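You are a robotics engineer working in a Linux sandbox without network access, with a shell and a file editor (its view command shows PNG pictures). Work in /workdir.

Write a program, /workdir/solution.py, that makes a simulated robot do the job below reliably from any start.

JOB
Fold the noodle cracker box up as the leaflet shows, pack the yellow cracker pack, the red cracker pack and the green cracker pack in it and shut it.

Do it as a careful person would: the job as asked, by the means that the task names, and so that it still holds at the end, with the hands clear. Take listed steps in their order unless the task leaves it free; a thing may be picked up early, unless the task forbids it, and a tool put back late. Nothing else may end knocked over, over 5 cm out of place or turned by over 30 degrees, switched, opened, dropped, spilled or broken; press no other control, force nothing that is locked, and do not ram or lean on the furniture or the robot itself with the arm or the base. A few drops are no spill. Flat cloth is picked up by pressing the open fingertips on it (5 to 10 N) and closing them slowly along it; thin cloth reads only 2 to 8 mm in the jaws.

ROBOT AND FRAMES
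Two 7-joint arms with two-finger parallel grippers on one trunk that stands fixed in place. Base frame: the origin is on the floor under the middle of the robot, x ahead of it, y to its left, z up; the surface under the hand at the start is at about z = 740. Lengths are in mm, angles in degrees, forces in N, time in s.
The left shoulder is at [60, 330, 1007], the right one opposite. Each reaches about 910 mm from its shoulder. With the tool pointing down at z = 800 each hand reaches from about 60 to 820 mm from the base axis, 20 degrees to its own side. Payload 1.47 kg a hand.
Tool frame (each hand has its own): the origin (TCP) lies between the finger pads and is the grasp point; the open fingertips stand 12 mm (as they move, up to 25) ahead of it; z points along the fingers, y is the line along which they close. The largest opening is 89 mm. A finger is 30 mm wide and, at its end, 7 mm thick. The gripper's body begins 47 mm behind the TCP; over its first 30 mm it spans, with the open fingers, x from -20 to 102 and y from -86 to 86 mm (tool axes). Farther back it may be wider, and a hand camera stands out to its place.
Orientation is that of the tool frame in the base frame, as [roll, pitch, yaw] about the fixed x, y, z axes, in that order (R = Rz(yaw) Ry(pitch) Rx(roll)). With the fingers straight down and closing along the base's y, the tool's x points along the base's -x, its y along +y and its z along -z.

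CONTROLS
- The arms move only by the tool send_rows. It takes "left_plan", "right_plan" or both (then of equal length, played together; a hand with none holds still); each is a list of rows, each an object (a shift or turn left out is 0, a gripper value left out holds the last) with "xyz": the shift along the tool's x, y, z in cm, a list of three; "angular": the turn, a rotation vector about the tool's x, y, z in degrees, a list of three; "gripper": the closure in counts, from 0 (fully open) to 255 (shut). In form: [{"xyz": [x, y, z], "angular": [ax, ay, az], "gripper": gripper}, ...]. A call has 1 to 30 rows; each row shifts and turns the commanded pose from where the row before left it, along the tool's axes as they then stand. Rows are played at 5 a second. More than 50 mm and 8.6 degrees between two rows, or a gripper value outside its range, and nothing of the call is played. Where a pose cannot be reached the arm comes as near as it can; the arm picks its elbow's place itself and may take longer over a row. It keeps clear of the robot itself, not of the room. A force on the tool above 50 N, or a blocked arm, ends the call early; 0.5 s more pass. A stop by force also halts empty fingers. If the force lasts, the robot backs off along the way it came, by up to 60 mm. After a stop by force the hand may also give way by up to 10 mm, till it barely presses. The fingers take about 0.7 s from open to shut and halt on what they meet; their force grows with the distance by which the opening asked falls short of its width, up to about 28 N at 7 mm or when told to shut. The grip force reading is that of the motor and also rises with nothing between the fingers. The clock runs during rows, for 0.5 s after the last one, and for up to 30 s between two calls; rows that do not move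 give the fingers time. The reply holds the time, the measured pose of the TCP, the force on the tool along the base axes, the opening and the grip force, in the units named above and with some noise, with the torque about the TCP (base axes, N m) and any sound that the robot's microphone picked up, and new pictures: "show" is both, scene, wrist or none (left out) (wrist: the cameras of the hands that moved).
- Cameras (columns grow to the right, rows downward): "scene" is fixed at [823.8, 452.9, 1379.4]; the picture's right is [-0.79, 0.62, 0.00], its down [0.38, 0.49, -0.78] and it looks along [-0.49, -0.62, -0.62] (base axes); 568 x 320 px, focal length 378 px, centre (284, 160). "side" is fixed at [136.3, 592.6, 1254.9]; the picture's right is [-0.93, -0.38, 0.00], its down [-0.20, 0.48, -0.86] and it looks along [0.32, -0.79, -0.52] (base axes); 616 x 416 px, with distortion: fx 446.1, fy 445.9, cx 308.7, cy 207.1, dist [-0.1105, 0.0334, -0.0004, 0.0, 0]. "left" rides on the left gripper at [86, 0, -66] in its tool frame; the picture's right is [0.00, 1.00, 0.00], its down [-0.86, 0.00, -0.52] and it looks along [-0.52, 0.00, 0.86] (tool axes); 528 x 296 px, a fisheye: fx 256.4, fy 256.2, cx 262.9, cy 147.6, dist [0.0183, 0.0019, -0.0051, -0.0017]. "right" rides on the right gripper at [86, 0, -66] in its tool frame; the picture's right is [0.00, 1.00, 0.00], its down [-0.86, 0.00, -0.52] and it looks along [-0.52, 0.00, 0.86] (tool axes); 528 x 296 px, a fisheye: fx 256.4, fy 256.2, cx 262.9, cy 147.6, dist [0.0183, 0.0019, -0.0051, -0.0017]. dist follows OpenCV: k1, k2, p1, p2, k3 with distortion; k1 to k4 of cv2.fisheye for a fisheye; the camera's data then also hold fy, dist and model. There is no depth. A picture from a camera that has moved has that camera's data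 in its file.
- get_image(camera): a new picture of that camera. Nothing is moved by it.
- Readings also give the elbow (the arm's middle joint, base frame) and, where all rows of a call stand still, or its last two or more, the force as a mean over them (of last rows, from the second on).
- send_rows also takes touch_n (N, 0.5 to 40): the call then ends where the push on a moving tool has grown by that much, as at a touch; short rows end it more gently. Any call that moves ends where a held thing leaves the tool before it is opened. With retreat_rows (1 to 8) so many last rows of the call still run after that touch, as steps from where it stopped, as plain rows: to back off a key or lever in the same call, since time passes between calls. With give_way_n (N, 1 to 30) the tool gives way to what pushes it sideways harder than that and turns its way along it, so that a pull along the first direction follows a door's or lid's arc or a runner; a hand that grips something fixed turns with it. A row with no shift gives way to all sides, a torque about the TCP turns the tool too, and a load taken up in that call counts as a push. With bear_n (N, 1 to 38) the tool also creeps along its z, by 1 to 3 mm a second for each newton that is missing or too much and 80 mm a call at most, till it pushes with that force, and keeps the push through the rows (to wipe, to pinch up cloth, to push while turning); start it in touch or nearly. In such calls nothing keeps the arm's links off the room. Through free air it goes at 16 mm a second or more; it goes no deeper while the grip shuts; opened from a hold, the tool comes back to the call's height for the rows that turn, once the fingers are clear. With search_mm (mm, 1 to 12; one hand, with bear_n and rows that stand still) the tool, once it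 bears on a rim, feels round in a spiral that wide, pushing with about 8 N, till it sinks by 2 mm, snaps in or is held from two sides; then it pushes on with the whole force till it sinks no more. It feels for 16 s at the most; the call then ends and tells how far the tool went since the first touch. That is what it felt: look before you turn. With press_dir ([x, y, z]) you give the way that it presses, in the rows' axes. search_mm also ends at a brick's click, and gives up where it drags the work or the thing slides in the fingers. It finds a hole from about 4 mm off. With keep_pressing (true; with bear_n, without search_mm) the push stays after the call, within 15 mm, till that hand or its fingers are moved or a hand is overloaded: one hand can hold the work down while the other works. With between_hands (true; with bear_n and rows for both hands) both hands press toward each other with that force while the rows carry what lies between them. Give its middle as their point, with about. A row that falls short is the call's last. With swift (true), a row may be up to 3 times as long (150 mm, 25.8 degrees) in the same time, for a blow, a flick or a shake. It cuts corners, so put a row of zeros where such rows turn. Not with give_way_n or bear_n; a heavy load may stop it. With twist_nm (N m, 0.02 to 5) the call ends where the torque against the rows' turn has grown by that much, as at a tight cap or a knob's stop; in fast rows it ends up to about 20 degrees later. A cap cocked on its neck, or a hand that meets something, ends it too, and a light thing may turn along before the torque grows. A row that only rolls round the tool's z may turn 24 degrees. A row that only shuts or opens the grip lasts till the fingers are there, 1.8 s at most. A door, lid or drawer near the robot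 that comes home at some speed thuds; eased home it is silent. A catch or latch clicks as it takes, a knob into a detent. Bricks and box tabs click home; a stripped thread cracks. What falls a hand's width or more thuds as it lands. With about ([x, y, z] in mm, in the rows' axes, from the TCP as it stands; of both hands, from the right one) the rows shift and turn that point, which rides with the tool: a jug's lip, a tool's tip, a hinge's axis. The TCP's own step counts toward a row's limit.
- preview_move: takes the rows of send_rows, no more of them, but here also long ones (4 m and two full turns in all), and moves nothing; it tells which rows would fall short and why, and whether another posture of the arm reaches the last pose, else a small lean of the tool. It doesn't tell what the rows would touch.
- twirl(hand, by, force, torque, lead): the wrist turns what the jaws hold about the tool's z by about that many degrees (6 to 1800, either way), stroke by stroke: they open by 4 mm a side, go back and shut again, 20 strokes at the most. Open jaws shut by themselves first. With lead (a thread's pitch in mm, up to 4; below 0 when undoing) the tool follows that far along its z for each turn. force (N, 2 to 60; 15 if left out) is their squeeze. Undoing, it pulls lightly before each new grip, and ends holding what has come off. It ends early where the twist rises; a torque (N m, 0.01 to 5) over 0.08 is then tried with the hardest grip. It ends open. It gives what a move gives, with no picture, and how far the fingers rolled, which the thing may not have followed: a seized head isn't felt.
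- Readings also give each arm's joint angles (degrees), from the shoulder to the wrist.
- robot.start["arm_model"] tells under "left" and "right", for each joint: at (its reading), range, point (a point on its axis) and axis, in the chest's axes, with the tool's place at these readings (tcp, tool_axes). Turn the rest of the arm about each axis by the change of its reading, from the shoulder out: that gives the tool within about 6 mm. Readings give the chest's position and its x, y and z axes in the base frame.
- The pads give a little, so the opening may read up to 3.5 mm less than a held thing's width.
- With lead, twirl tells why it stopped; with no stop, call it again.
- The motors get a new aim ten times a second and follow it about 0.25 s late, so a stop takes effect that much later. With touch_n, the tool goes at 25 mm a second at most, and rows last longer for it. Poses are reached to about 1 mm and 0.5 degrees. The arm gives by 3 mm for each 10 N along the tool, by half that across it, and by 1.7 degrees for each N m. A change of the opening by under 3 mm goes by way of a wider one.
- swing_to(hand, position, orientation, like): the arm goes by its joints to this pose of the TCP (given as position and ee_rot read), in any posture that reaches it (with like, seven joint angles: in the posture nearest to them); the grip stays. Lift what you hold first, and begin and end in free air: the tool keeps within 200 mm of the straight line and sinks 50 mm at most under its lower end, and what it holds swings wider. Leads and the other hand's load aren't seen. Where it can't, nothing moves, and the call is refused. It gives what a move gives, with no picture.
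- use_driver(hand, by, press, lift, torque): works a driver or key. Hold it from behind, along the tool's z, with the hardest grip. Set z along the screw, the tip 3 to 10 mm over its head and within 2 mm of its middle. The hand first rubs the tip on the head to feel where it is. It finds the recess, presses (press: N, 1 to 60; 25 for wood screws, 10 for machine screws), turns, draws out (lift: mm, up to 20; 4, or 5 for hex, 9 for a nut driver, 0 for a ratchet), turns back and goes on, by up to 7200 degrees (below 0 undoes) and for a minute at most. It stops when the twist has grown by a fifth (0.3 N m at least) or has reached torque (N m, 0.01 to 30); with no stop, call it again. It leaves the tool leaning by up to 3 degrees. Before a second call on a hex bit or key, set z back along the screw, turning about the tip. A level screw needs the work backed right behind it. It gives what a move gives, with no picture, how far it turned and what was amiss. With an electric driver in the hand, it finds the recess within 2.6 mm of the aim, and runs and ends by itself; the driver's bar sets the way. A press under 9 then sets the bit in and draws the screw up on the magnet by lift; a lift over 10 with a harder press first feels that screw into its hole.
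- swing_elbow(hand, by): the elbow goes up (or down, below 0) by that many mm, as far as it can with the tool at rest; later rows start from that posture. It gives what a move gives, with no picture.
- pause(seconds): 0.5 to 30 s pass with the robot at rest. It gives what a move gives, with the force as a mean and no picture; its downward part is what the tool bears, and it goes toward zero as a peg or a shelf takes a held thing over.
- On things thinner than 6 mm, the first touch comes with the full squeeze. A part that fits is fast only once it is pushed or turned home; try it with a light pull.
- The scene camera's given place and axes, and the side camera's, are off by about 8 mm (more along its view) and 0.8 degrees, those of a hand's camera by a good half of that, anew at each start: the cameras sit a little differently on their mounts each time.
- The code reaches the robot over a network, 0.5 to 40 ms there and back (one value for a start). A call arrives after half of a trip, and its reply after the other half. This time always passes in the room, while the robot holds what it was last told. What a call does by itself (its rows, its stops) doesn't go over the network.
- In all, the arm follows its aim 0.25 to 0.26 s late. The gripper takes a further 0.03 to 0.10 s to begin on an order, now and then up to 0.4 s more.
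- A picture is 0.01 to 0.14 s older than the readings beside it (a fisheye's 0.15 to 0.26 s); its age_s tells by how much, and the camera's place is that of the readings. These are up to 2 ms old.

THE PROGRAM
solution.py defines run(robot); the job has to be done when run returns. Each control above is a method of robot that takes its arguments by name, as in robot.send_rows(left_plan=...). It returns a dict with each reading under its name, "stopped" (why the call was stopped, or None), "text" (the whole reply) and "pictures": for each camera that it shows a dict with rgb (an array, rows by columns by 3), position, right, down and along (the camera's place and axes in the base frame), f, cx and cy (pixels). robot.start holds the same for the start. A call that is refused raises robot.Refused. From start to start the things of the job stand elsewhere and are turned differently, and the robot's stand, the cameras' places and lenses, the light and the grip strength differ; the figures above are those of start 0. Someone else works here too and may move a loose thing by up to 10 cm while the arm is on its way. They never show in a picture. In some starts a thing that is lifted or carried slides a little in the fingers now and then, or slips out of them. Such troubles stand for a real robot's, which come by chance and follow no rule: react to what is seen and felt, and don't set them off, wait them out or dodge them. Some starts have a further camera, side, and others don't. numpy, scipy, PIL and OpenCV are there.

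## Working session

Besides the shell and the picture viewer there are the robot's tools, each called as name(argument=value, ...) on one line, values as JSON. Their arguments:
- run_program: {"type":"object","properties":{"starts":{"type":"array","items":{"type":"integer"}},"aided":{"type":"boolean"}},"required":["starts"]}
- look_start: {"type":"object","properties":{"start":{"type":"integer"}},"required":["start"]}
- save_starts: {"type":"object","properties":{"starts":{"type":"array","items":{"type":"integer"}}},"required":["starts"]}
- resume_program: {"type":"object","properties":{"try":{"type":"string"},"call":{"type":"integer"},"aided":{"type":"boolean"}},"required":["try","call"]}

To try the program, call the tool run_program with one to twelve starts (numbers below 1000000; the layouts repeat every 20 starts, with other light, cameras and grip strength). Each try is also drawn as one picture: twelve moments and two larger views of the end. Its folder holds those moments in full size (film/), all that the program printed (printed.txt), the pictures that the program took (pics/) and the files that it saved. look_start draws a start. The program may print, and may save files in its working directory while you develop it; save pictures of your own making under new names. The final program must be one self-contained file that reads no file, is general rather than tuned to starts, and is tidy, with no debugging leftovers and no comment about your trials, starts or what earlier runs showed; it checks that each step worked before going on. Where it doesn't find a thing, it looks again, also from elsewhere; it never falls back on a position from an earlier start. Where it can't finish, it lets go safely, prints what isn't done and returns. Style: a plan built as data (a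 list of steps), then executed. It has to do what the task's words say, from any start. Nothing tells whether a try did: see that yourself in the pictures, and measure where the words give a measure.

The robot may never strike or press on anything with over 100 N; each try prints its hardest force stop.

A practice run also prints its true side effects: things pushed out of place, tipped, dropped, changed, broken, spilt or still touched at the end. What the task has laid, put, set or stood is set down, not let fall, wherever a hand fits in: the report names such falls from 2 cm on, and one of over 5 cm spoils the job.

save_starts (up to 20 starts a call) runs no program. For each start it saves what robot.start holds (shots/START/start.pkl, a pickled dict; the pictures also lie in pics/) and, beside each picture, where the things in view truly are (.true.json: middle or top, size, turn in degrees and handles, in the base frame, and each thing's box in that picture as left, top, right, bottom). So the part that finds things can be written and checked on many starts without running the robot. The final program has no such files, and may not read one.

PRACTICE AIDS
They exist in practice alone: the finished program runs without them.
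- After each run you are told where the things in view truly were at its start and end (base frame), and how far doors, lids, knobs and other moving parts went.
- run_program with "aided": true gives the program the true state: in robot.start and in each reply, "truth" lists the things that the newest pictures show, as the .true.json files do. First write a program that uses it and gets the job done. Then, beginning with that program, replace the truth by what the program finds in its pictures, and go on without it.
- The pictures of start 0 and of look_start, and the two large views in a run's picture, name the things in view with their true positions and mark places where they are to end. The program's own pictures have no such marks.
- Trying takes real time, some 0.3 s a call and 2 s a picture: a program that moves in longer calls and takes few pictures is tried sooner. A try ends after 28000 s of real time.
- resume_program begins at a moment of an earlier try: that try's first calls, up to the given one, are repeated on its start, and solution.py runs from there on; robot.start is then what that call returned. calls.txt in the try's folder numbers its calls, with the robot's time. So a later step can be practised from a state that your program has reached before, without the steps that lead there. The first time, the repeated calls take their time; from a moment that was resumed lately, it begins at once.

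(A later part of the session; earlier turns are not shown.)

```bash
cd /workdir; ls; wc -l solution.py; md5sum solution.py; grep -n -i "truth\|open(\|imwrite\|pickle\|start [0-9]" solution.py | head; ls runs | tail -30
```

```text
__pycache__
dev
l.sh
log.txt
mk.sh
mkx.sh
pics
r.sh
runs
s.sh
shots
solution.py
src
src_052
src_053
src_055
src_056
src_057
src_067
src_069
src_074
src_076
start0
1789 solution.py
dabd9d88ea3953884d88a5bd5fa0f699  solution.py
074_start227
074_start230
074_start231
074_start234
074_start236
074_start237
074_start238
075_start54
076_start200
076_start201
076_start202
076_start208
076_start209
076_start213
076_start215
076_start216
076_start218
076_start231
077_start240
077_start241
077_start243
077_start246
077_start248
077_start249
077_start251
077_start252
077_start253
077_start255
077_start258
077_start259
```

View /workdir/runs/077_start259/film.png

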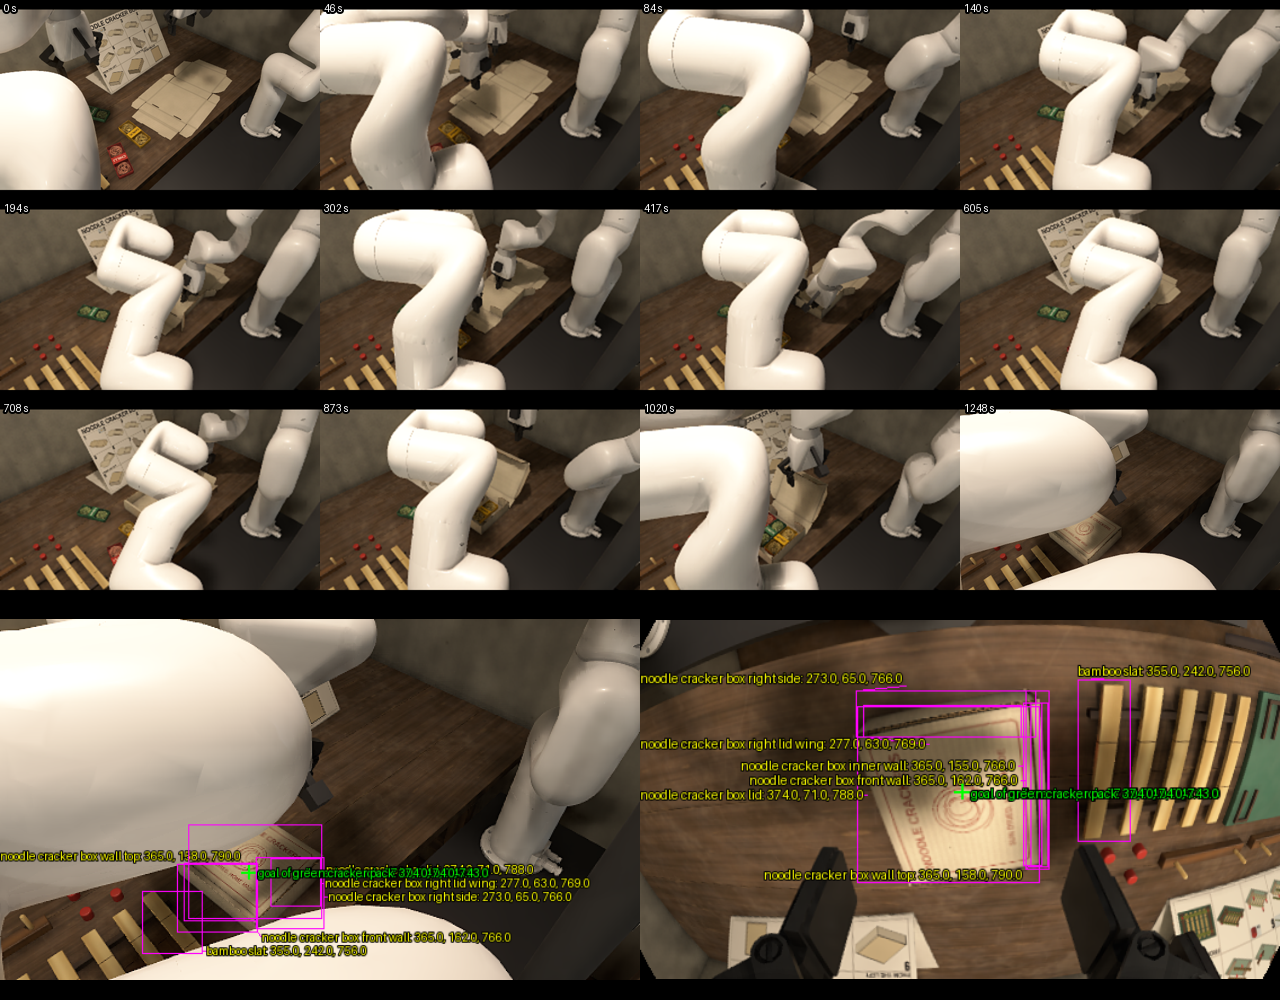

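View /workdir/runs/077_start253/film.png

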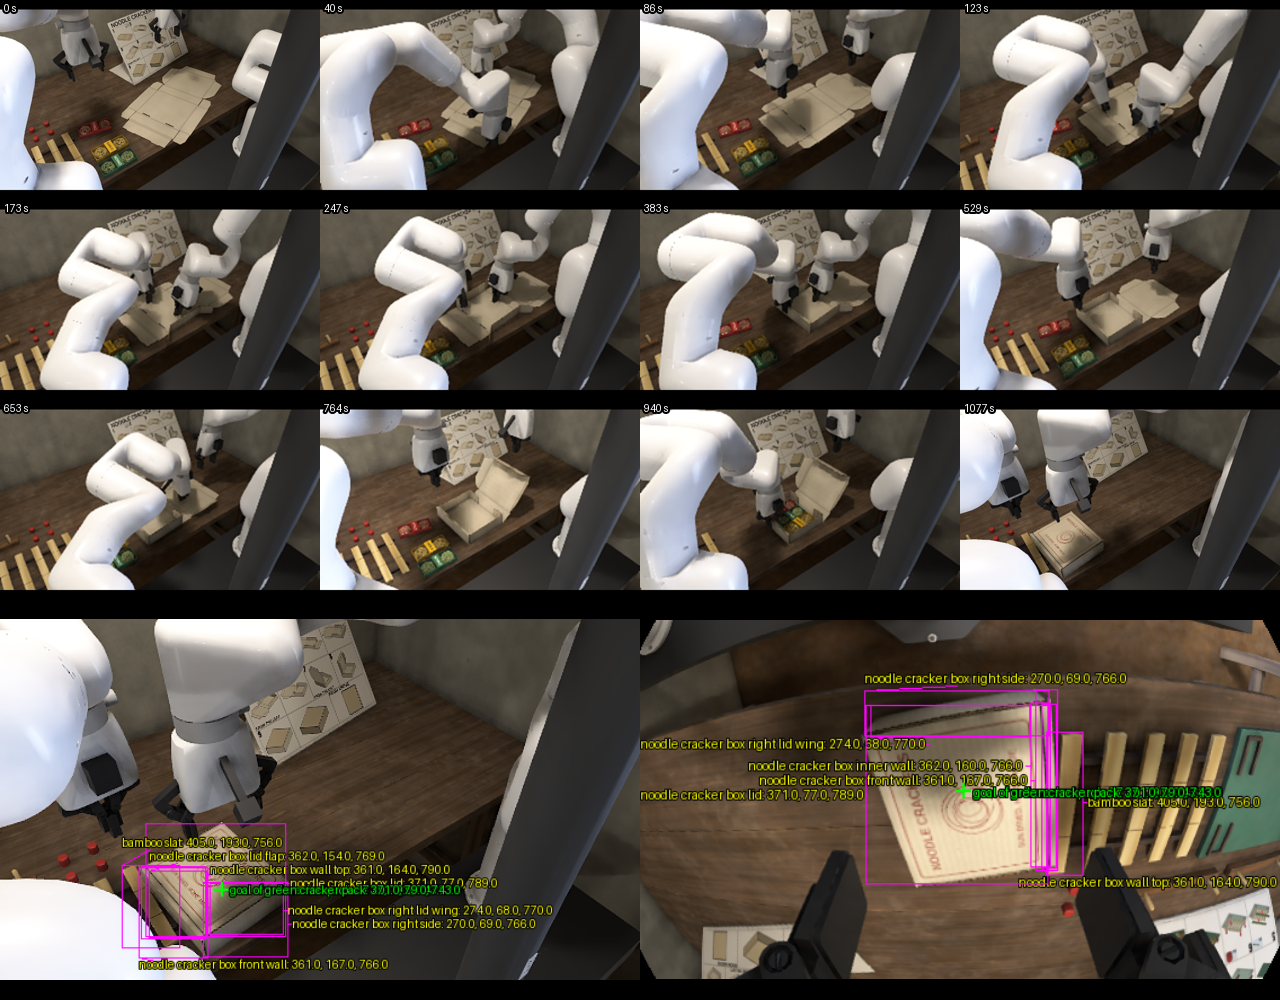

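run_program(starts=[262,264,265,267,270,274,276,277], aided=false)

```text
start 262: the program ran to its end; ended at 1104 s after 783 calls; force stops 0; side effects: none; picture: runs/078_start262/film.png
truly, at the start (base frame, mm): noodle cracker box middle [431.0, -72.0, 741.0], turned -174.0 degrees; yellow cracker pack middle [332.0, 180.0, 750.0], turned -6.0 degrees; noodle cracker box inside top [431.0, -74.0, 743.0], turned -174.0 degrees; red cracker pack middle [356.0, 298.0, 750.0], turned -158.0 degrees; green cracker pack middle [537.0, 256.0, 750.0], turned 62.0 degrees; bamboo slat middle [405.0, 392.0, 756.0], turned 0.0 degrees; dowel cap middle [550.0, 430.0, 749.0], turned 90.0 degrees; bamboo slat middle [405.0, 446.0, 756.0], turned 0.0 degrees; dowel cap middle [605.0, 430.0, 749.0], turned 90.0 degrees; noodle cracker box back wall middle [443.0, -182.0, 741.0], turned to -0.0 degrees (shut 90.0, open 0.0); dowel cap middle [550.0, 485.0, 749.0], turned 90.0 degrees; bamboo slat middle [405.0, 500.0, 756.0], turned 0.0 degrees; dowel cap middle [605.0, 485.0, 749.0], turned 90.0 degrees; noodle cracker box left back ear middle [567.0, -168.0, 741.0], turned to 0.0 degrees (shut 90.0, open 0.0); noodle cracker box left side middle [556.0, -58.0, 741.0], turned to 0.0 degrees (shut 90.0, open 0.0); noodle cracker box right back ear middle [318.0, -195.0, 741.0], turned to 0.0 degrees (shut 90.0, open 0.0)
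truly, at the end (base frame, mm): noodle cracker box middle [374.0, 79.0, 741.0], turned -173.0 degrees; yellow cracker pack middle [318.0, 70.0, 753.0], turned 97.0 degrees; noodle cracker box inside top [374.0, 77.0, 743.0], turned -173.0 degrees; red cracker pack middle [430.0, 84.0, 753.0], turned -84.0 degrees; green cracker pack middle [373.0, 78.0, 753.0], turned 97.0 degrees; noodle cracker box right lid wing middle [277.0, 65.0, 770.0], turned to 87.9 degrees (shut 90.0, open 0.0); noodle cracker box wall top middle [364.0, 161.0, 790.0], turned to 89.7 degrees (shut 90.0, open 0.0); noodle cracker box lid middle [375.0, 74.0, 789.0], turned to 90.3 degrees (shut 90.0, open 0.0); noodle cracker box right side middle [274.0, 66.0, 766.0], turned to 90.7 degrees (shut 90.0, open 0.0); noodle cracker box right front ear middle [292.0, 153.0, 765.0], turned to 89.6 degrees (shut 90.0, open 0.0); noodle cracker box lid flap middle [365.0, 151.0, 769.0], turned to 100.1 degrees (shut 90.0, open 0.0); noodle cracker box front wall middle [364.0, 165.0, 766.0], turned to 89.4 degrees (shut 90.0, open 0.0); noodle cracker box right back ear middle [310.0, -13.0, 765.0], turned to 89.7 degrees (shut 90.0, open 0.0); noodle cracker box inner wall middle [364.0, 158.0, 766.0], turned to 89.5 degrees (shut 90.0, open 0.0); noodle cracker box left front ear middle [436.0, 170.0, 766.0], turned to 89.6 degrees (shut 90.0, open 0.0); noodle cracker box back wall middle [385.0, -7.0, 766.0], turned to 90.2 degrees (shut 90.0, open 0.0)
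truly, parts that move: noodle cracker box back wall turns from 90 (shut) to 0 (open) degrees: -0 at the start, -1 to 90.5 on the way, 90.2 at the end; noodle cracker box left back ear turns from 90 (shut) to 0 (open) degrees: 0 at the start, -58.7 to 164.5 on the way, 89.8 at the end; noodle cracker box left side turns from 90 (shut) to 0 (open) degrees: 0 at the start, 0 to 155 on the way, 89.9 at the end; noodle cracker box right back ear turns from 90 (shut) to 0 (open) degrees: 0 at the start, -62.9 to 165 on the way, 89.7 at the end; noodle cracker box right side turns from 90 (shut) to 0 (open) degrees: 0 at the start, 0 to 156 on the way, 90.7 at the end; noodle cracker box lid turns from 90 (shut) to 0 (open) degrees: 0 at the start, -0.3 to 90.3 on the way, 90.3 at the end; noodle cracker box front wall turns from 90 (shut) to 0 (open) degrees: -0 at the start, -0.1 to 90.7 on the way, 89.4 at the end; noodle cracker box left lid wing turns from 90 (shut) to 0 (open) degrees: 0 at the start, -0.1 to 103.1 on the way, 87.8 at the end
The box is packed and shut.

start 264: the program ran to its end; ended at 1125 s after 804 calls; force stops 0; side effects: none; picture: runs/078_start264/film.png
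truly, at the start (base frame, mm): noodle cracker box middle [373.0, -91.0, 741.0], turned 171.0 degrees; yellow cracker pack middle [310.0, 179.0, 750.0], turned 14.0 degrees; noodle cracker box inside top [373.0, -93.0, 743.0], turned 171.0 degrees; red cracker pack middle [342.0, 297.0, 750.0], turned -143.0 degrees; green cracker pack middle [585.0, 274.0, 750.0], turned -114.0 degrees; noodle cracker box left side middle [497.0, -110.0, 741.0], turned to 0.0 degrees (shut 90.0, open 0.0); dowel cap middle [555.0, 430.0, 749.0], turned 90.0 degrees; dowel cap middle [500.0, 430.0, 749.0], turned 90.0 degrees; noodle cracker box left front ear middle [514.0, 1.0, 741.0], turned to -0.0 degrees (shut 90.0, open 0.0); noodle cracker box left back ear middle [480.0, -219.0, 741.0], turned to 0.0 degrees (shut 90.0, open 0.0); noodle cracker box front wall middle [390.0, 18.0, 741.0], turned to -0.0 degrees (shut 90.0, open 0.0); noodle cracker box back wall middle [356.0, -201.0, 741.0], turned to -0.0 degrees (shut 90.0, open 0.0); box leaflet middle [692.0, -101.0, 873.0], turned -81.0 degrees; dowel cap middle [555.0, 485.0, 749.0], turned 90.0 degrees; dowel cap middle [500.0, 485.0, 749.0], turned 90.0 degrees; noodle cracker box wall top middle [394.0, 45.0, 741.0], turned to -0.0 degrees (shut 90.0, open 0.0)
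truly, at the end (base frame, mm): noodle cracker box middle [377.0, 79.0, 741.0], turned -173.0 degrees; yellow cracker pack middle [321.0, 71.0, 753.0], turned 98.0 degrees; noodle cracker box inside top [377.0, 77.0, 743.0], turned -173.0 degrees; red cracker pack middle [432.0, 84.0, 753.0], turned -86.0 degrees; green cracker pack middle [377.0, 78.0, 753.0], turned -84.0 degrees; noodle cracker box wall top middle [367.0, 162.0, 790.0], turned to 90.0 degrees (shut 90.0, open 0.0); noodle cracker box right lid wing middle [280.0, 66.0, 770.0], turned to 87.9 degrees (shut 90.0, open 0.0); noodle cracker box lid middle [377.0, 74.0, 788.0], turned to 90.5 degrees (shut 90.0, open 0.0); noodle cracker box right side middle [276.0, 67.0, 766.0], turned to 90.4 degrees (shut 90.0, open 0.0); noodle cracker box right front ear middle [295.0, 154.0, 765.0], turned to 89.6 degrees (shut 90.0, open 0.0); noodle cracker box front wall middle [367.0, 165.0, 766.0], turned to 89.4 degrees (shut 90.0, open 0.0); noodle cracker box lid flap middle [368.0, 151.0, 768.0], turned to 100.3 degrees (shut 90.0, open 0.0); noodle cracker box inner wall middle [367.0, 158.0, 766.0], turned to 89.1 degrees (shut 90.0, open 0.0); noodle cracker box right back ear middle [312.0, -12.0, 765.0], turned to 89.8 degrees (shut 90.0, open 0.0); noodle cracker box left front ear middle [439.0, 170.0, 765.0], turned to 89.6 degrees (shut 90.0, open 0.0); noodle cracker box back wall middle [386.0, -7.0, 766.0], turned to 90.3 degrees (shut 90.0, open 0.0)
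truly, parts that move: noodle cracker box left side turns from 90 (shut) to 0 (open) degrees: 0 at the start, 0 to 157.8 on the way, 90.1 at the end; noodle cracker box left front ear turns from 90 (shut) to 0 (open) degrees: -0 at the start, -68.6 to 165.1 on the way, 89.6 at the end; noodle cracker box left back ear turns from 90 (shut) to 0 (open) degrees: 0 at the start, -68.5 to 164.4 on the way, 89.8 at the end; noodle cracker box front wall turns from 90 (shut) to 0 (open) degrees: -0 at the start, -0.1 to 90.6 on the way, 89.4 at the end; noodle cracker box back wall turns from 90 (shut) to 0 (open) degrees: -0 at the start, -1 to 90.5 on the way, 90.3 at the end; noodle cracker box wall top turns from 90 (shut) to 0 (open) degrees: -0 at the start, -0.4 to 91.7 on the way, 90 at the end; noodle cracker box inner wall turns from 90 (shut) to 0 (open) degrees: -0 at the start, -0 to 141 on the way, 89.1 at the end; noodle cracker box right side turns from 90 (shut) to 0 (open) degrees: 0 at the start, 0 to 155.2 on the way, 90.4 at the end
Could not pack the green pack: stopped in row 14 (left hand): the held thing left the tool; the commanded pose is now the measured one.
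The box is packed and shut.

start 265: the program ran to its end; ended at 1113 s after 791 calls; force stops 0; side effects: none; picture: runs/078_start265/film.png
truly, at the start (base frame, mm): noodle cracker box middle [482.0, -188.0, 741.0], turned 149.0 degrees; yellow cracker pack middle [352.0, 91.0, 750.0], turned -175.0 degrees; noodle cracker box inside top [481.0, -190.0, 743.0], turned 149.0 degrees; red cracker pack middle [407.0, 201.0, 750.0], turned -161.0 degrees; green cracker pack middle [579.0, 80.0, 750.0], turned 115.0 degrees; noodle cracker box left back ear middle [533.0, -347.0, 741.0], turned to 0.0 degrees (shut 90.0, open 0.0); noodle cracker box left side middle [590.0, -252.0, 741.0], turned to 0.0 degrees (shut 90.0, open 0.0); noodle cracker box back wall middle [425.0, -283.0, 741.0], turned to -0.0 degrees (shut 90.0, open 0.0); noodle cracker box left lid wing middle [469.0, -436.0, 741.0], turned to 0.0 degrees (shut 90.0, open 0.0); bamboo slat middle [405.0, 292.0, 756.0], turned 0.0 degrees; noodle cracker box lid middle [371.0, -374.0, 741.0], turned to 0.0 degrees (shut 90.0, open 0.0); box leaflet middle [768.0, -241.0, 873.0], turned -93.0 degrees; bamboo slat middle [405.0, 346.0, 756.0], turned 0.0 degrees; noodle cracker box left front ear middle [647.0, -156.0, 741.0], turned to -0.0 degrees (shut 90.0, open 0.0); noodle cracker box front wall middle [539.0, -93.0, 741.0], turned to -0.0 degrees (shut 90.0, open 0.0); noodle cracker box right back ear middle [318.0, -218.0, 741.0], turned to 0.0 degrees (shut 90.0, open 0.0)
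truly, at the end (base frame, mm): noodle cracker box middle [375.0, 81.0, 741.0], turned -173.0 degrees; yellow cracker pack middle [318.0, 72.0, 753.0], turned -81.0 degrees; noodle cracker box inside top [375.0, 79.0, 743.0], turned -173.0 degrees; red cracker pack middle [431.0, 86.0, 753.0], turned -81.0 degrees; green cracker pack middle [376.0, 77.0, 753.0], turned 98.0 degrees; noodle cracker box wall top middle [364.0, 164.0, 790.0], turned to 89.3 degrees (shut 90.0, open 0.0); noodle cracker box right lid wing middle [278.0, 67.0, 770.0], turned to 87.9 degrees (shut 90.0, open 0.0); noodle cracker box lid middle [376.0, 76.0, 789.0], turned to 90.1 degrees (shut 90.0, open 0.0); noodle cracker box right side middle [275.0, 68.0, 766.0], turned to 90.6 degrees (shut 90.0, open 0.0); noodle cracker box right front ear middle [293.0, 154.0, 765.0], turned to 89.6 degrees (shut 90.0, open 0.0); noodle cracker box lid flap middle [366.0, 153.0, 769.0], turned to 99.9 degrees (shut 90.0, open 0.0); noodle cracker box front wall middle [364.0, 167.0, 766.0], turned to 89.4 degrees (shut 90.0, open 0.0); noodle cracker box inner wall middle [365.0, 160.0, 766.0], turned to 89.9 degrees (shut 90.0, open 0.0); noodle cracker box right back ear middle [312.0, -11.0, 765.0], turned to 89.8 degrees (shut 90.0, open 0.0); noodle cracker box left front ear middle [436.0, 173.0, 766.0], turned to 89.6 degrees (shut 90.0, open 0.0); noodle cracker box back wall middle [386.0, -5.0, 766.0], turned to 90.3 degrees (shut 90.0, open 0.0)
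truly, parts that move: noodle cracker box left back ear turns from 90 (shut) to 0 (open) degrees: 0 at the start, -68.6 to 164.6 on the way, 89.8 at the end; noodle cracker box left side turns from 90 (shut) to 0 (open) degrees: 0 at the start, 0 to 157.8 on the way, 89.4 at the end; noodle cracker box back wall turns from 90 (shut) to 0 (open) degrees: -0 at the start, -1 to 90.5 on the way, 90.3 at the end; noodle cracker box left lid wing turns from 90 (shut) to 0 (open) degrees: 0 at the start, 0 to 106.3 on the way, 87.7 at the end; noodle cracker box lid turns from 90 (shut) to 0 (open) degrees: 0 at the start, -0.3 to 90.1 on the way, 90.1 at the end; noodle cracker box left front ear turns from 90 (shut) to 0 (open) degrees: -0 at the start, -68.7 to 165.7 on the way, 89.6 at the end; noodle cracker box front wall turns from 90 (shut) to 0 (open) degrees: -0 at the start, -0.1 to 90.7 on the way, 89.4 at the end; noodle cracker box right back ear turns from 90 (shut) to 0 (open) degrees: 0 at the start, -69 to 164.6 on the way, 89.8 at the end
The box is packed and shut.

start 267: the program ran to its end; ended at 1078 s after 753 calls; force stops 0; side effects: none; picture: runs/078_start267/film.png
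truly, at the start (base frame, mm): noodle cracker box middle [412.0, -139.0, 741.0], turned 169.0 degrees; yellow cracker pack middle [428.0, 85.0, 750.0], turned -17.0 degrees; noodle cracker box inside top [412.0, -141.0, 743.0], turned 169.0 degrees; red cracker pack middle [396.0, 205.0, 750.0], turned 39.0 degrees; green cracker pack middle [612.0, 215.0, 750.0], turned 131.0 degrees; noodle cracker box back wall middle [391.0, -248.0, 741.0], turned to -0.0 degrees (shut 90.0, open 0.0); noodle cracker box left side middle [535.0, -163.0, 741.0], turned to 0.0 degrees (shut 90.0, open 0.0); noodle cracker box left back ear middle [514.0, -271.0, 741.0], turned to 0.0 degrees (shut 90.0, open 0.0); noodle cracker box right side middle [289.0, -114.0, 741.0], turned to 0.0 degrees (shut 90.0, open 0.0); noodle cracker box front wall middle [434.0, -30.0, 741.0], turned to -0.0 degrees (shut 90.0, open 0.0); noodle cracker box right back ear middle [268.0, -223.0, 741.0], turned to 0.0 degrees (shut 90.0, open 0.0); bamboo slat middle [405.0, 292.0, 756.0], turned 0.0 degrees; noodle cracker box lid middle [370.0, -351.0, 741.0], turned to 0.0 degrees (shut 90.0, open 0.0); noodle cracker box wall top middle [439.0, -3.0, 741.0], turned to -0.0 degrees (shut 90.0, open 0.0); noodle cracker box left front ear middle [557.0, -53.0, 741.0], turned to -0.0 degrees (shut 90.0, open 0.0); bamboo slat middle [405.0, 346.0, 756.0], turned 0.0 degrees
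truly, at the end (base frame, mm): noodle cracker box middle [371.0, 81.0, 741.0], turned -174.0 degrees; yellow cracker pack middle [315.0, 73.0, 753.0], turned -84.0 degrees; noodle cracker box inside top [371.0, 79.0, 743.0], turned -174.0 degrees; red cracker pack middle [427.0, 85.0, 753.0], turned 96.0 degrees; green cracker pack middle [370.0, 80.0, 753.0], turned 96.0 degrees; noodle cracker box wall top middle [362.0, 164.0, 790.0], turned to 90.1 degrees (shut 90.0, open 0.0); noodle cracker box right lid wing middle [274.0, 69.0, 770.0], turned to 87.9 degrees (shut 90.0, open 0.0); noodle cracker box lid middle [371.0, 76.0, 789.0], turned to 90.3 degrees (shut 90.0, open 0.0); noodle cracker box right side middle [270.0, 70.0, 766.0], turned to 90.6 degrees (shut 90.0, open 0.0); noodle cracker box right front ear middle [290.0, 156.0, 765.0], turned to 89.6 degrees (shut 90.0, open 0.0); noodle cracker box lid flap middle [363.0, 154.0, 769.0], turned to 98.7 degrees (shut 90.0, open 0.0); noodle cracker box front wall middle [361.0, 167.0, 766.0], turned to 89.4 degrees (shut 90.0, open 0.0); noodle cracker box inner wall middle [362.0, 160.0, 766.0], turned to 89.0 degrees (shut 90.0, open 0.0); noodle cracker box right back ear middle [306.0, -10.0, 765.0], turned to 89.7 degrees (shut 90.0, open 0.0); noodle cracker box left front ear middle [433.0, 172.0, 765.0], turned to 89.6 degrees (shut 90.0, open 0.0); noodle cracker box back wall middle [380.0, -5.0, 766.0], turned to 90.2 degrees (shut 90.0, open 0.0)
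truly, parts that move: noodle cracker box back wall turns from 90 (shut) to 0 (open) degrees: -0 at the start, -1.3 to 90.5 on the way, 90.2 at the end; noodle cracker box left side turns from 90 (shut) to 0 (open) degrees: 0 at the start, 0 to 157.7 on the way, 90.5 at the end; noodle cracker box left back ear turns from 90 (shut) to 0 (open) degrees: 0 at the start, -68 to 164.1 on the way, 89.7 at the end; noodle cracker box right side turns from 90 (shut) to 0 (open) degrees: 0 at the start, 0 to 157.6 on the way, 90.6 at the end; noodle cracker box front wall turns from 90 (shut) to 0 (open) degrees: -0 at the start, -0.1 to 90.7 on the way, 89.4 at the end; noodle cracker box right back ear turns from 90 (shut) to 0 (open) degrees: 0 at the start, -68.1 to 165.3 on the way, 89.7 at the end; noodle cracker box lid turns from 90 (shut) to 0 (open) degrees: 0 at the start, -0.3 to 90.3 on the way, 90.3 at the end; noodle cracker box wall top turns from 90 (shut) to 0 (open) degrees: -0 at the start, -0.2 to 91.6 on the way, 90.1 at the end
Could not pack the red pack: the fingers do not fit over the red pack.
The box is packed and shut.

start 270: the program ran to its end; ended at 1093 s after 755 calls; force stops 0; side effects: none; picture: runs/078_start270/film.png
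truly, at the start (base frame, mm): noodle cracker box middle [372.0, -185.0, 741.0], turned -170.0 degrees; yellow cracker pack middle [296.0, 74.0, 750.0], turned -15.0 degrees; noodle cracker box inside top [372.0, -187.0, 743.0], turned -170.0 degrees; red cracker pack middle [264.0, 200.0, 750.0], turned -85.0 degrees; green cracker pack middle [550.0, 171.0, 750.0], turned -65.0 degrees; bamboo slat middle [355.0, 292.0, 756.0], turned 0.0 degrees; dowel cap middle [500.0, 330.0, 749.0], turned 90.0 degrees; noodle cracker box left side middle [495.0, -164.0, 741.0], turned to 0.0 degrees (shut 90.0, open 0.0); dowel cap middle [555.0, 330.0, 749.0], turned 90.0 degrees; bamboo slat middle [355.0, 346.0, 756.0], turned 0.0 degrees; noodle cracker box front wall middle [353.0, -76.0, 741.0], turned to -0.0 degrees (shut 90.0, open 0.0); noodle cracker box left front ear middle [477.0, -53.0, 741.0], turned to -0.0 degrees (shut 90.0, open 0.0); noodle cracker box left back ear middle [514.0, -273.0, 741.0], turned to 0.0 degrees (shut 90.0, open 0.0); noodle cracker box back wall middle [390.0, -294.0, 741.0], turned to -0.0 degrees (shut 90.0, open 0.0); noodle cracker box wall top middle [349.0, -49.0, 741.0], turned to -0.0 degrees (shut 90.0, open 0.0); dowel cap middle [500.0, 385.0, 749.0], turned 90.0 degrees
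truly, at the end (base frame, mm): noodle cracker box middle [375.0, 76.0, 741.0], turned -174.0 degrees; yellow cracker pack middle [318.0, 70.0, 753.0], turned -87.0 degrees; noodle cracker box inside top [375.0, 75.0, 743.0], turned -174.0 degrees; red cracker pack middle [430.0, 80.0, 753.0], turned -86.0 degrees; green cracker pack middle [374.0, 76.0, 753.0], turned -85.0 degrees; noodle cracker box wall top middle [367.0, 159.0, 790.0], turned to 89.9 degrees (shut 90.0, open 0.0); noodle cracker box right lid wing middle [278.0, 65.0, 770.0], turned to 87.9 degrees (shut 90.0, open 0.0); noodle cracker box lid middle [375.0, 72.0, 788.0], turned to 90.5 degrees (shut 90.0, open 0.0); noodle cracker box right side middle [274.0, 66.0, 766.0], turned to 90.6 degrees (shut 90.0, open 0.0); noodle cracker box right front ear middle [295.0, 152.0, 765.0], turned to 89.6 degrees (shut 90.0, open 0.0); noodle cracker box front wall middle [366.0, 163.0, 766.0], turned to 89.4 degrees (shut 90.0, open 0.0); noodle cracker box lid flap middle [368.0, 149.0, 768.0], turned to 98.4 degrees (shut 90.0, open 0.0); noodle cracker box inner wall middle [367.0, 156.0, 766.0], turned to 89.2 degrees (shut 90.0, open 0.0); noodle cracker box right back ear middle [309.0, -14.0, 765.0], turned to 89.7 degrees (shut 90.0, open 0.0); noodle cracker box left front ear middle [438.0, 166.0, 765.0], turned to 89.6 degrees (shut 90.0, open 0.0); noodle cracker box back wall middle [383.0, -10.0, 766.0], turned to 90.2 degrees (shut 90.0, open 0.0)
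truly, parts that move: noodle cracker box left side turns from 90 (shut) to 0 (open) degrees: 0 at the start, 0 to 157.9 on the way, 90.5 at the end; noodle cracker box front wall turns from 90 (shut) to 0 (open) degrees: -0 at the start, -0.1 to 90.7 on the way, 89.4 at the end; noodle cracker box left front ear turns from 90 (shut) to 0 (open) degrees: -0 at the start, -69 to 166.8 on the way, 89.6 at the end; noodle cracker box left back ear turns from 90 (shut) to 0 (open) degrees: 0 at the start, -69 to 167.2 on the way, 89.7 at the end; noodle cracker box back wall turns from 90 (shut) to 0 (open) degrees: -0 at the start, -1.5 to 90.5 on the way, 90.2 at the end; noodle cracker box wall top turns from 90 (shut) to 0 (open) degrees: -0 at the start, -0.4 to 91.5 on the way, 89.9 at the end; noodle cracker box inner wall turns from 90 (shut) to 0 (open) degrees: -0 at the start, -0 to 140.2 on the way, 89.2 at the end; noodle cracker box right side turns from 90 (shut) to 0 (open) degrees: 0 at the start, 0 to 158.1 on the way, 90.6 at the end
Could not pack the green pack: stopped in row 11 (left hand): the held thing left the tool; the commanded pose is now the measured one.
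The box is packed and shut.

start 274: the program ran to its end; ended at 1131 s after 808 calls; force stops 0; side effects: none; picture: runs/078_start274/film.png
truly, at the start (base frame, mm): noodle cracker box middle [487.0, -130.0, 741.0], turned 171.0 degrees; yellow cracker pack middle [330.0, 119.0, 750.0], turned -5.0 degrees; noodle cracker box inside top [486.0, -132.0, 743.0], turned 171.0 degrees; red cracker pack middle [374.0, 245.0, 750.0], turned 128.0 degrees; green cracker pack middle [598.0, 181.0, 750.0], turned -95.0 degrees; noodle cracker box right side middle [362.0, -112.0, 741.0], turned to 0.0 degrees (shut 90.0, open 0.0); noodle cracker box back wall middle [470.0, -240.0, 741.0], turned to -0.0 degrees (shut 90.0, open 0.0); bamboo slat middle [405.0, 342.0, 756.0], turned 0.0 degrees; noodle cracker box right back ear middle [346.0, -221.0, 741.0], turned to 0.0 degrees (shut 90.0, open 0.0); noodle cracker box front wall middle [503.0, -21.0, 741.0], turned to -0.0 degrees (shut 90.0, open 0.0); noodle cracker box right front ear middle [379.0, -1.0, 741.0], turned to -0.0 degrees (shut 90.0, open 0.0); bamboo slat middle [405.0, 396.0, 756.0], turned 0.0 degrees; noodle cracker box wall top middle [507.0, 6.0, 741.0], turned to -0.0 degrees (shut 90.0, open 0.0); noodle cracker box left side middle [611.0, -149.0, 741.0], turned to 0.0 degrees (shut 90.0, open 0.0); noodle cracker box left back ear middle [594.0, -258.0, 741.0], turned to 0.0 degrees (shut 90.0, open 0.0); noodle cracker box lid middle [455.0, -344.0, 741.0], turned to 0.0 degrees (shut 90.0, open 0.0)
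truly, at the end (base frame, mm): noodle cracker box middle [372.0, 82.0, 741.0], turned -174.0 degrees; yellow cracker pack middle [316.0, 73.0, 753.0], turned 99.0 degrees; noodle cracker box inside top [373.0, 80.0, 743.0], turned -174.0 degrees; red cracker pack middle [427.0, 85.0, 753.0], turned 93.0 degrees; green cracker pack middle [372.0, 80.0, 753.0], turned -85.0 degrees; noodle cracker box wall top middle [364.0, 165.0, 790.0], turned to 89.6 degrees (shut 90.0, open 0.0); noodle cracker box right lid wing middle [275.0, 70.0, 770.0], turned to 87.9 degrees (shut 90.0, open 0.0); noodle cracker box lid middle [373.0, 77.0, 789.0], turned to 90.2 degrees (shut 90.0, open 0.0); noodle cracker box right side middle [272.0, 72.0, 766.0], turned to 90.5 degrees (shut 90.0, open 0.0); noodle cracker box right front ear middle [292.0, 158.0, 765.0], turned to 89.6 degrees (shut 90.0, open 0.0); noodle cracker box lid flap middle [365.0, 155.0, 769.0], turned to 98.7 degrees (shut 90.0, open 0.0); noodle cracker box front wall middle [364.0, 168.0, 766.0], turned to 89.4 degrees (shut 90.0, open 0.0); noodle cracker box inner wall middle [364.0, 161.0, 766.0], turned to 89.6 degrees (shut 90.0, open 0.0); noodle cracker box right back ear middle [307.0, -8.0, 765.0], turned to 89.8 degrees (shut 90.0, open 0.0); noodle cracker box left front ear middle [436.0, 172.0, 766.0], turned to 89.6 degrees (shut 90.0, open 0.0); noodle cracker box back wall middle [381.0, -4.0, 766.0], turned to 90.3 degrees (shut 90.0, open 0.0)
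truly, parts that move: noodle cracker box right side turns from 90 (shut) to 0 (open) degrees: 0 at the start, -0.1 to 157.7 on the way, 90.5 at the end; noodle cracker box back wall turns from 90 (shut) to 0 (open) degrees: -0 at the start, -1 to 90.5 on the way, 90.3 at the end; noodle cracker box right back ear turns from 90 (shut) to 0 (open) degrees: 0 at the start, -68.4 to 167.2 on the way, 89.8 at the end; noodle cracker box front wall turns from 90 (shut) to 0 (open) degrees: -0 at the start, -0.1 to 90.7 on the way, 89.4 at the end; noodle cracker box right front ear turns from 90 (shut) to 0 (open) degrees: -0 at the start, -68.5 to 166.3 on the way, 89.6 at the end; noodle cracker box wall top turns from 90 (shut) to 0 (open) degrees: -0 at the start, -0.3 to 91.2 on the way, 89.6 at the end; noodle cracker box left side turns from 90 (shut) to 0 (open) degrees: 0 at the start, 0 to 157.7 on the way, 89.9 at the end; noodle cracker box left back ear turns from 90 (shut) to 0 (open) degrees: 0 at the start, -68.1 to 164.6 on the way, 89.8 at the end
Could not pack the green pack: stopped in row 7 (left hand): the held thing left the tool; the commanded pose is now the measured one.
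The box is packed and shut.

start 276: the program ran to its end; ended at 1002 s after 735 calls; force stops 0; side effects: none; picture: runs/078_start276/film.png
truly, at the start (base frame, mm): noodle cracker box middle [454.0, -158.0, 741.0], turned -159.0 degrees; yellow cracker pack middle [389.0, 67.0, 750.0], turned -162.0 degrees; noodle cracker box inside top [455.0, -160.0, 743.0], turned -159.0 degrees; red cracker pack middle [371.0, 185.0, 750.0], turned 14.0 degrees; green cracker pack middle [663.0, 73.0, 750.0], turned -121.0 degrees; bamboo slat middle [405.0, 292.0, 756.0], turned 0.0 degrees; noodle cracker box inner wall middle [396.0, -4.0, 741.0], turned to -0.0 degrees (shut 90.0, open 0.0); noodle cracker box right side middle [337.0, -203.0, 741.0], turned to 0.0 degrees (shut 90.0, open 0.0); noodle cracker box wall top middle [406.0, -29.0, 741.0], turned to -0.0 degrees (shut 90.0, open 0.0); noodle cracker box back wall middle [493.0, -262.0, 741.0], turned to -0.0 degrees (shut 90.0, open 0.0); noodle cracker box right back ear middle [376.0, -306.0, 741.0], turned to 0.0 degrees (shut 90.0, open 0.0); noodle cracker box left front ear middle [532.0, -9.0, 741.0], turned to -0.0 degrees (shut 90.0, open 0.0); bamboo slat middle [405.0, 346.0, 756.0], turned 0.0 degrees; noodle cracker box front wall middle [415.0, -55.0, 741.0], turned to -0.0 degrees (shut 90.0, open 0.0); dowel cap middle [550.0, 330.0, 749.0], turned 90.0 degrees; noodle cracker box right front ear middle [297.0, -97.0, 741.0], turned to -0.0 degrees (shut 90.0, open 0.0)
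truly, at the end (base frame, mm): noodle cracker box middle [399.0, -102.0, 741.0], turned -175.0 degrees; yellow cracker pack middle [333.0, -109.0, 753.0], turned -86.0 degrees; noodle cracker box inside top [399.0, -104.0, 743.0], turned -175.0 degrees; red cracker pack middle [463.0, -101.0, 753.0], turned 94.0 degrees; green cracker pack middle [743.0, 71.0, 750.0], turned -111.0 degrees; noodle cracker box lid flap middle [415.0, -311.0, 906.0], turned to 98.5 degrees (shut 90.0, open 0.0); noodle cracker box lid middle [413.0, -278.0, 832.0], turned to 19.2 degrees (shut 90.0, open 0.0); noodle cracker box right lid wing middle [303.0, -278.0, 844.0], turned to 50.1 degrees (shut 90.0, open 0.0); noodle cracker box left lid wing middle [520.0, -260.0, 844.0], turned to 53.2 degrees (shut 90.0, open 0.0); noodle cracker box back wall middle [407.0, -209.0, 755.0], turned to 33.1 degrees (shut 90.0, open 0.0); noodle cracker box right back ear middle [331.0, -193.0, 765.0], turned to 86.5 degrees (shut 90.0, open 0.0); noodle cracker box left back ear middle [479.0, -181.0, 765.0], turned to 86.9 degrees (shut 90.0, open 0.0); noodle cracker box left front ear middle [464.0, -13.0, 765.0], turned to 89.6 degrees (shut 90.0, open 0.0); noodle cracker box right side middle [298.0, -110.0, 766.0], turned to 90.8 degrees (shut 90.0, open 0.0); noodle cracker box left side middle [499.0, -94.0, 766.0], turned to 90.8 degrees (shut 90.0, open 0.0); noodle cracker box wall top middle [392.0, -19.0, 790.0], turned to 82.1 degrees (shut 90.0, open 0.0)
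truly, parts that move: noodle cracker box inner wall turns from 90 (shut) to 0 (open) degrees: -0 at the start, -0 to 140.3 on the way, 97 at the end; noodle cracker box right side turns from 90 (shut) to 0 (open) degrees: 0 at the start, 0 to 157.6 on the way, 90.8 at the end; noodle cracker box wall top turns from 90 (shut) to 0 (open) degrees: -0 at the start, -0.6 to 91.2 on the way, 82.1 at the end; noodle cracker box back wall turns from 90 (shut) to 0 (open) degrees: -0 at the start, -1.2 to 62.6 on the way, 33.1 at the end; noodle cracker box right back ear turns from 90 (shut) to 0 (open) degrees: 0 at the start, -68.2 to 163.3 on the way, 86.5 at the end; noodle cracker box left front ear turns from 90 (shut) to 0 (open) degrees: -0 at the start, -68.1 to 164.9 on the way, 89.6 at the end; noodle cracker box front wall turns from 90 (shut) to 0 (open) degrees: -0 at the start, -0.1 to 90.7 on the way, 89.5 at the end; noodle cracker box right front ear turns from 90 (shut) to 0 (open) degrees: -0 at the start, -68.2 to 166.8 on the way, 89.6 at the end
Could not pack the green pack: the green pack is not in the fingers.
Could not pack the green pack: a pose is out of reach.
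Could not pack the green pack: a pose is out of reach.
Could not pack the green pack: a pose is out of reach.
Not done: pack the green pack; draw the packs together; move the box to where both hands reach the wings; shut the lid with its wings and flap inside; press the front wall firm again; see that the box has stayed shut.

start 277: the program ran to its end; ended at 1049 s after 746 calls; force stops 0; side effects: none; picture: runs/078_start277/film.png
truly, at the start (base frame, mm): noodle cracker box middle [403.0, -192.0, 741.0], turned -166.0 degrees; yellow cracker pack middle [418.0, 78.0, 750.0], turned 178.0 degrees; noodle cracker box inside top [403.0, -193.0, 743.0], turned -166.0 degrees; red cracker pack middle [353.0, 172.0, 750.0], turned -6.0 degrees; green cracker pack middle [571.0, 149.0, 750.0], turned 103.0 degrees; bamboo slat middle [405.0, 292.0, 756.0], turned 0.0 degrees; bamboo slat middle [405.0, 346.0, 756.0], turned 0.0 degrees; dowel cap middle [550.0, 330.0, 749.0], turned 90.0 degrees; bamboo slat middle [405.0, 400.0, 756.0], turned 0.0 degrees; noodle cracker box left side middle [525.0, -162.0, 741.0], turned to 0.0 degrees (shut 90.0, open 0.0); noodle cracker box front wall middle [376.0, -84.0, 741.0], turned to -0.0 degrees (shut 90.0, open 0.0); noodle cracker box left front ear middle [498.0, -53.0, 741.0], turned to -0.0 degrees (shut 90.0, open 0.0); noodle cracker box wall top middle [370.0, -57.0, 741.0], turned to -0.0 degrees (shut 90.0, open 0.0); noodle cracker box inner wall middle [364.0, -31.0, 741.0], turned to -0.0 degrees (shut 90.0, open 0.0); dowel cap middle [605.0, 330.0, 749.0], turned 90.0 degrees; dowel cap middle [550.0, 385.0, 749.0], turned 90.0 degrees
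truly, at the end (base frame, mm): noodle cracker box middle [373.0, 80.0, 741.0], turned -175.0 degrees; yellow cracker pack middle [316.0, 72.0, 753.0], turned -84.0 degrees; noodle cracker box inside top [374.0, 78.0, 743.0], turned -175.0 degrees; red cracker pack middle [430.0, 83.0, 753.0], turned 90.0 degrees; green cracker pack middle [373.0, 79.0, 753.0], turned 95.0 degrees; noodle cracker box wall top middle [366.0, 163.0, 790.0], turned to 89.8 degrees (shut 90.0, open 0.0); noodle cracker box right lid wing middle [276.0, 69.0, 770.0], turned to 87.9 degrees (shut 90.0, open 0.0); noodle cracker box lid middle [374.0, 75.0, 789.0], turned to 90.2 degrees (shut 90.0, open 0.0); noodle cracker box right side middle [273.0, 70.0, 766.0], turned to 90.5 degrees (shut 90.0, open 0.0); noodle cracker box right front ear middle [294.0, 156.0, 765.0], turned to 89.6 degrees (shut 90.0, open 0.0); noodle cracker box lid flap middle [367.0, 153.0, 769.0], turned to 99.7 degrees (shut 90.0, open 0.0); noodle cracker box front wall middle [365.0, 166.0, 766.0], turned to 89.4 degrees (shut 90.0, open 0.0); noodle cracker box inner wall middle [366.0, 159.0, 766.0], turned to 89.4 degrees (shut 90.0, open 0.0); noodle cracker box right back ear middle [307.0, -10.0, 765.0], turned to 89.8 degrees (shut 90.0, open 0.0); noodle cracker box left front ear middle [437.0, 170.0, 765.0], turned to 89.6 degrees (shut 90.0, open 0.0); noodle cracker box back wall middle [381.0, -6.0, 766.0], turned to 90.3 degrees (shut 90.0, open 0.0)
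truly, parts that move: noodle cracker box left side turns from 90 (shut) to 0 (open) degrees: 0 at the start, 0 to 157.8 on the way, 90.5 at the end; noodle cracker box front wall turns from 90 (shut) to 0 (open) degrees: -0 at the start, -0.1 to 90.7 on the way, 89.4 at the end; noodle cracker box left front ear turns from 90 (shut) to 0 (open) degrees: -0 at the start, -68.4 to 166.8 on the way, 89.6 at the end; noodle cracker box wall top turns from 90 (shut) to 0 (open) degrees: -0 at the start, -0.4 to 91.3 on the way, 89.8 at the end; noodle cracker box inner wall turns from 90 (shut) to 0 (open) degrees: -0 at the start, -0 to 140.8 on the way, 89.4 at the end; noodle cracker box back wall turns from 90 (shut) to 0 (open) degrees: -0 at the start, -1.1 to 90.5 on the way, 90.3 at the end; noodle cracker box left back ear turns from 90 (shut) to 0 (open) degrees: 0 at the start, -68.3 to 164.5 on the way, 89.8 at the end; noodle cracker box right side turns from 90 (shut) to 0 (open) degrees: 0 at the start, 0 to 158.4 on the way, 90.5 at the end
The box is packed and shut.
```

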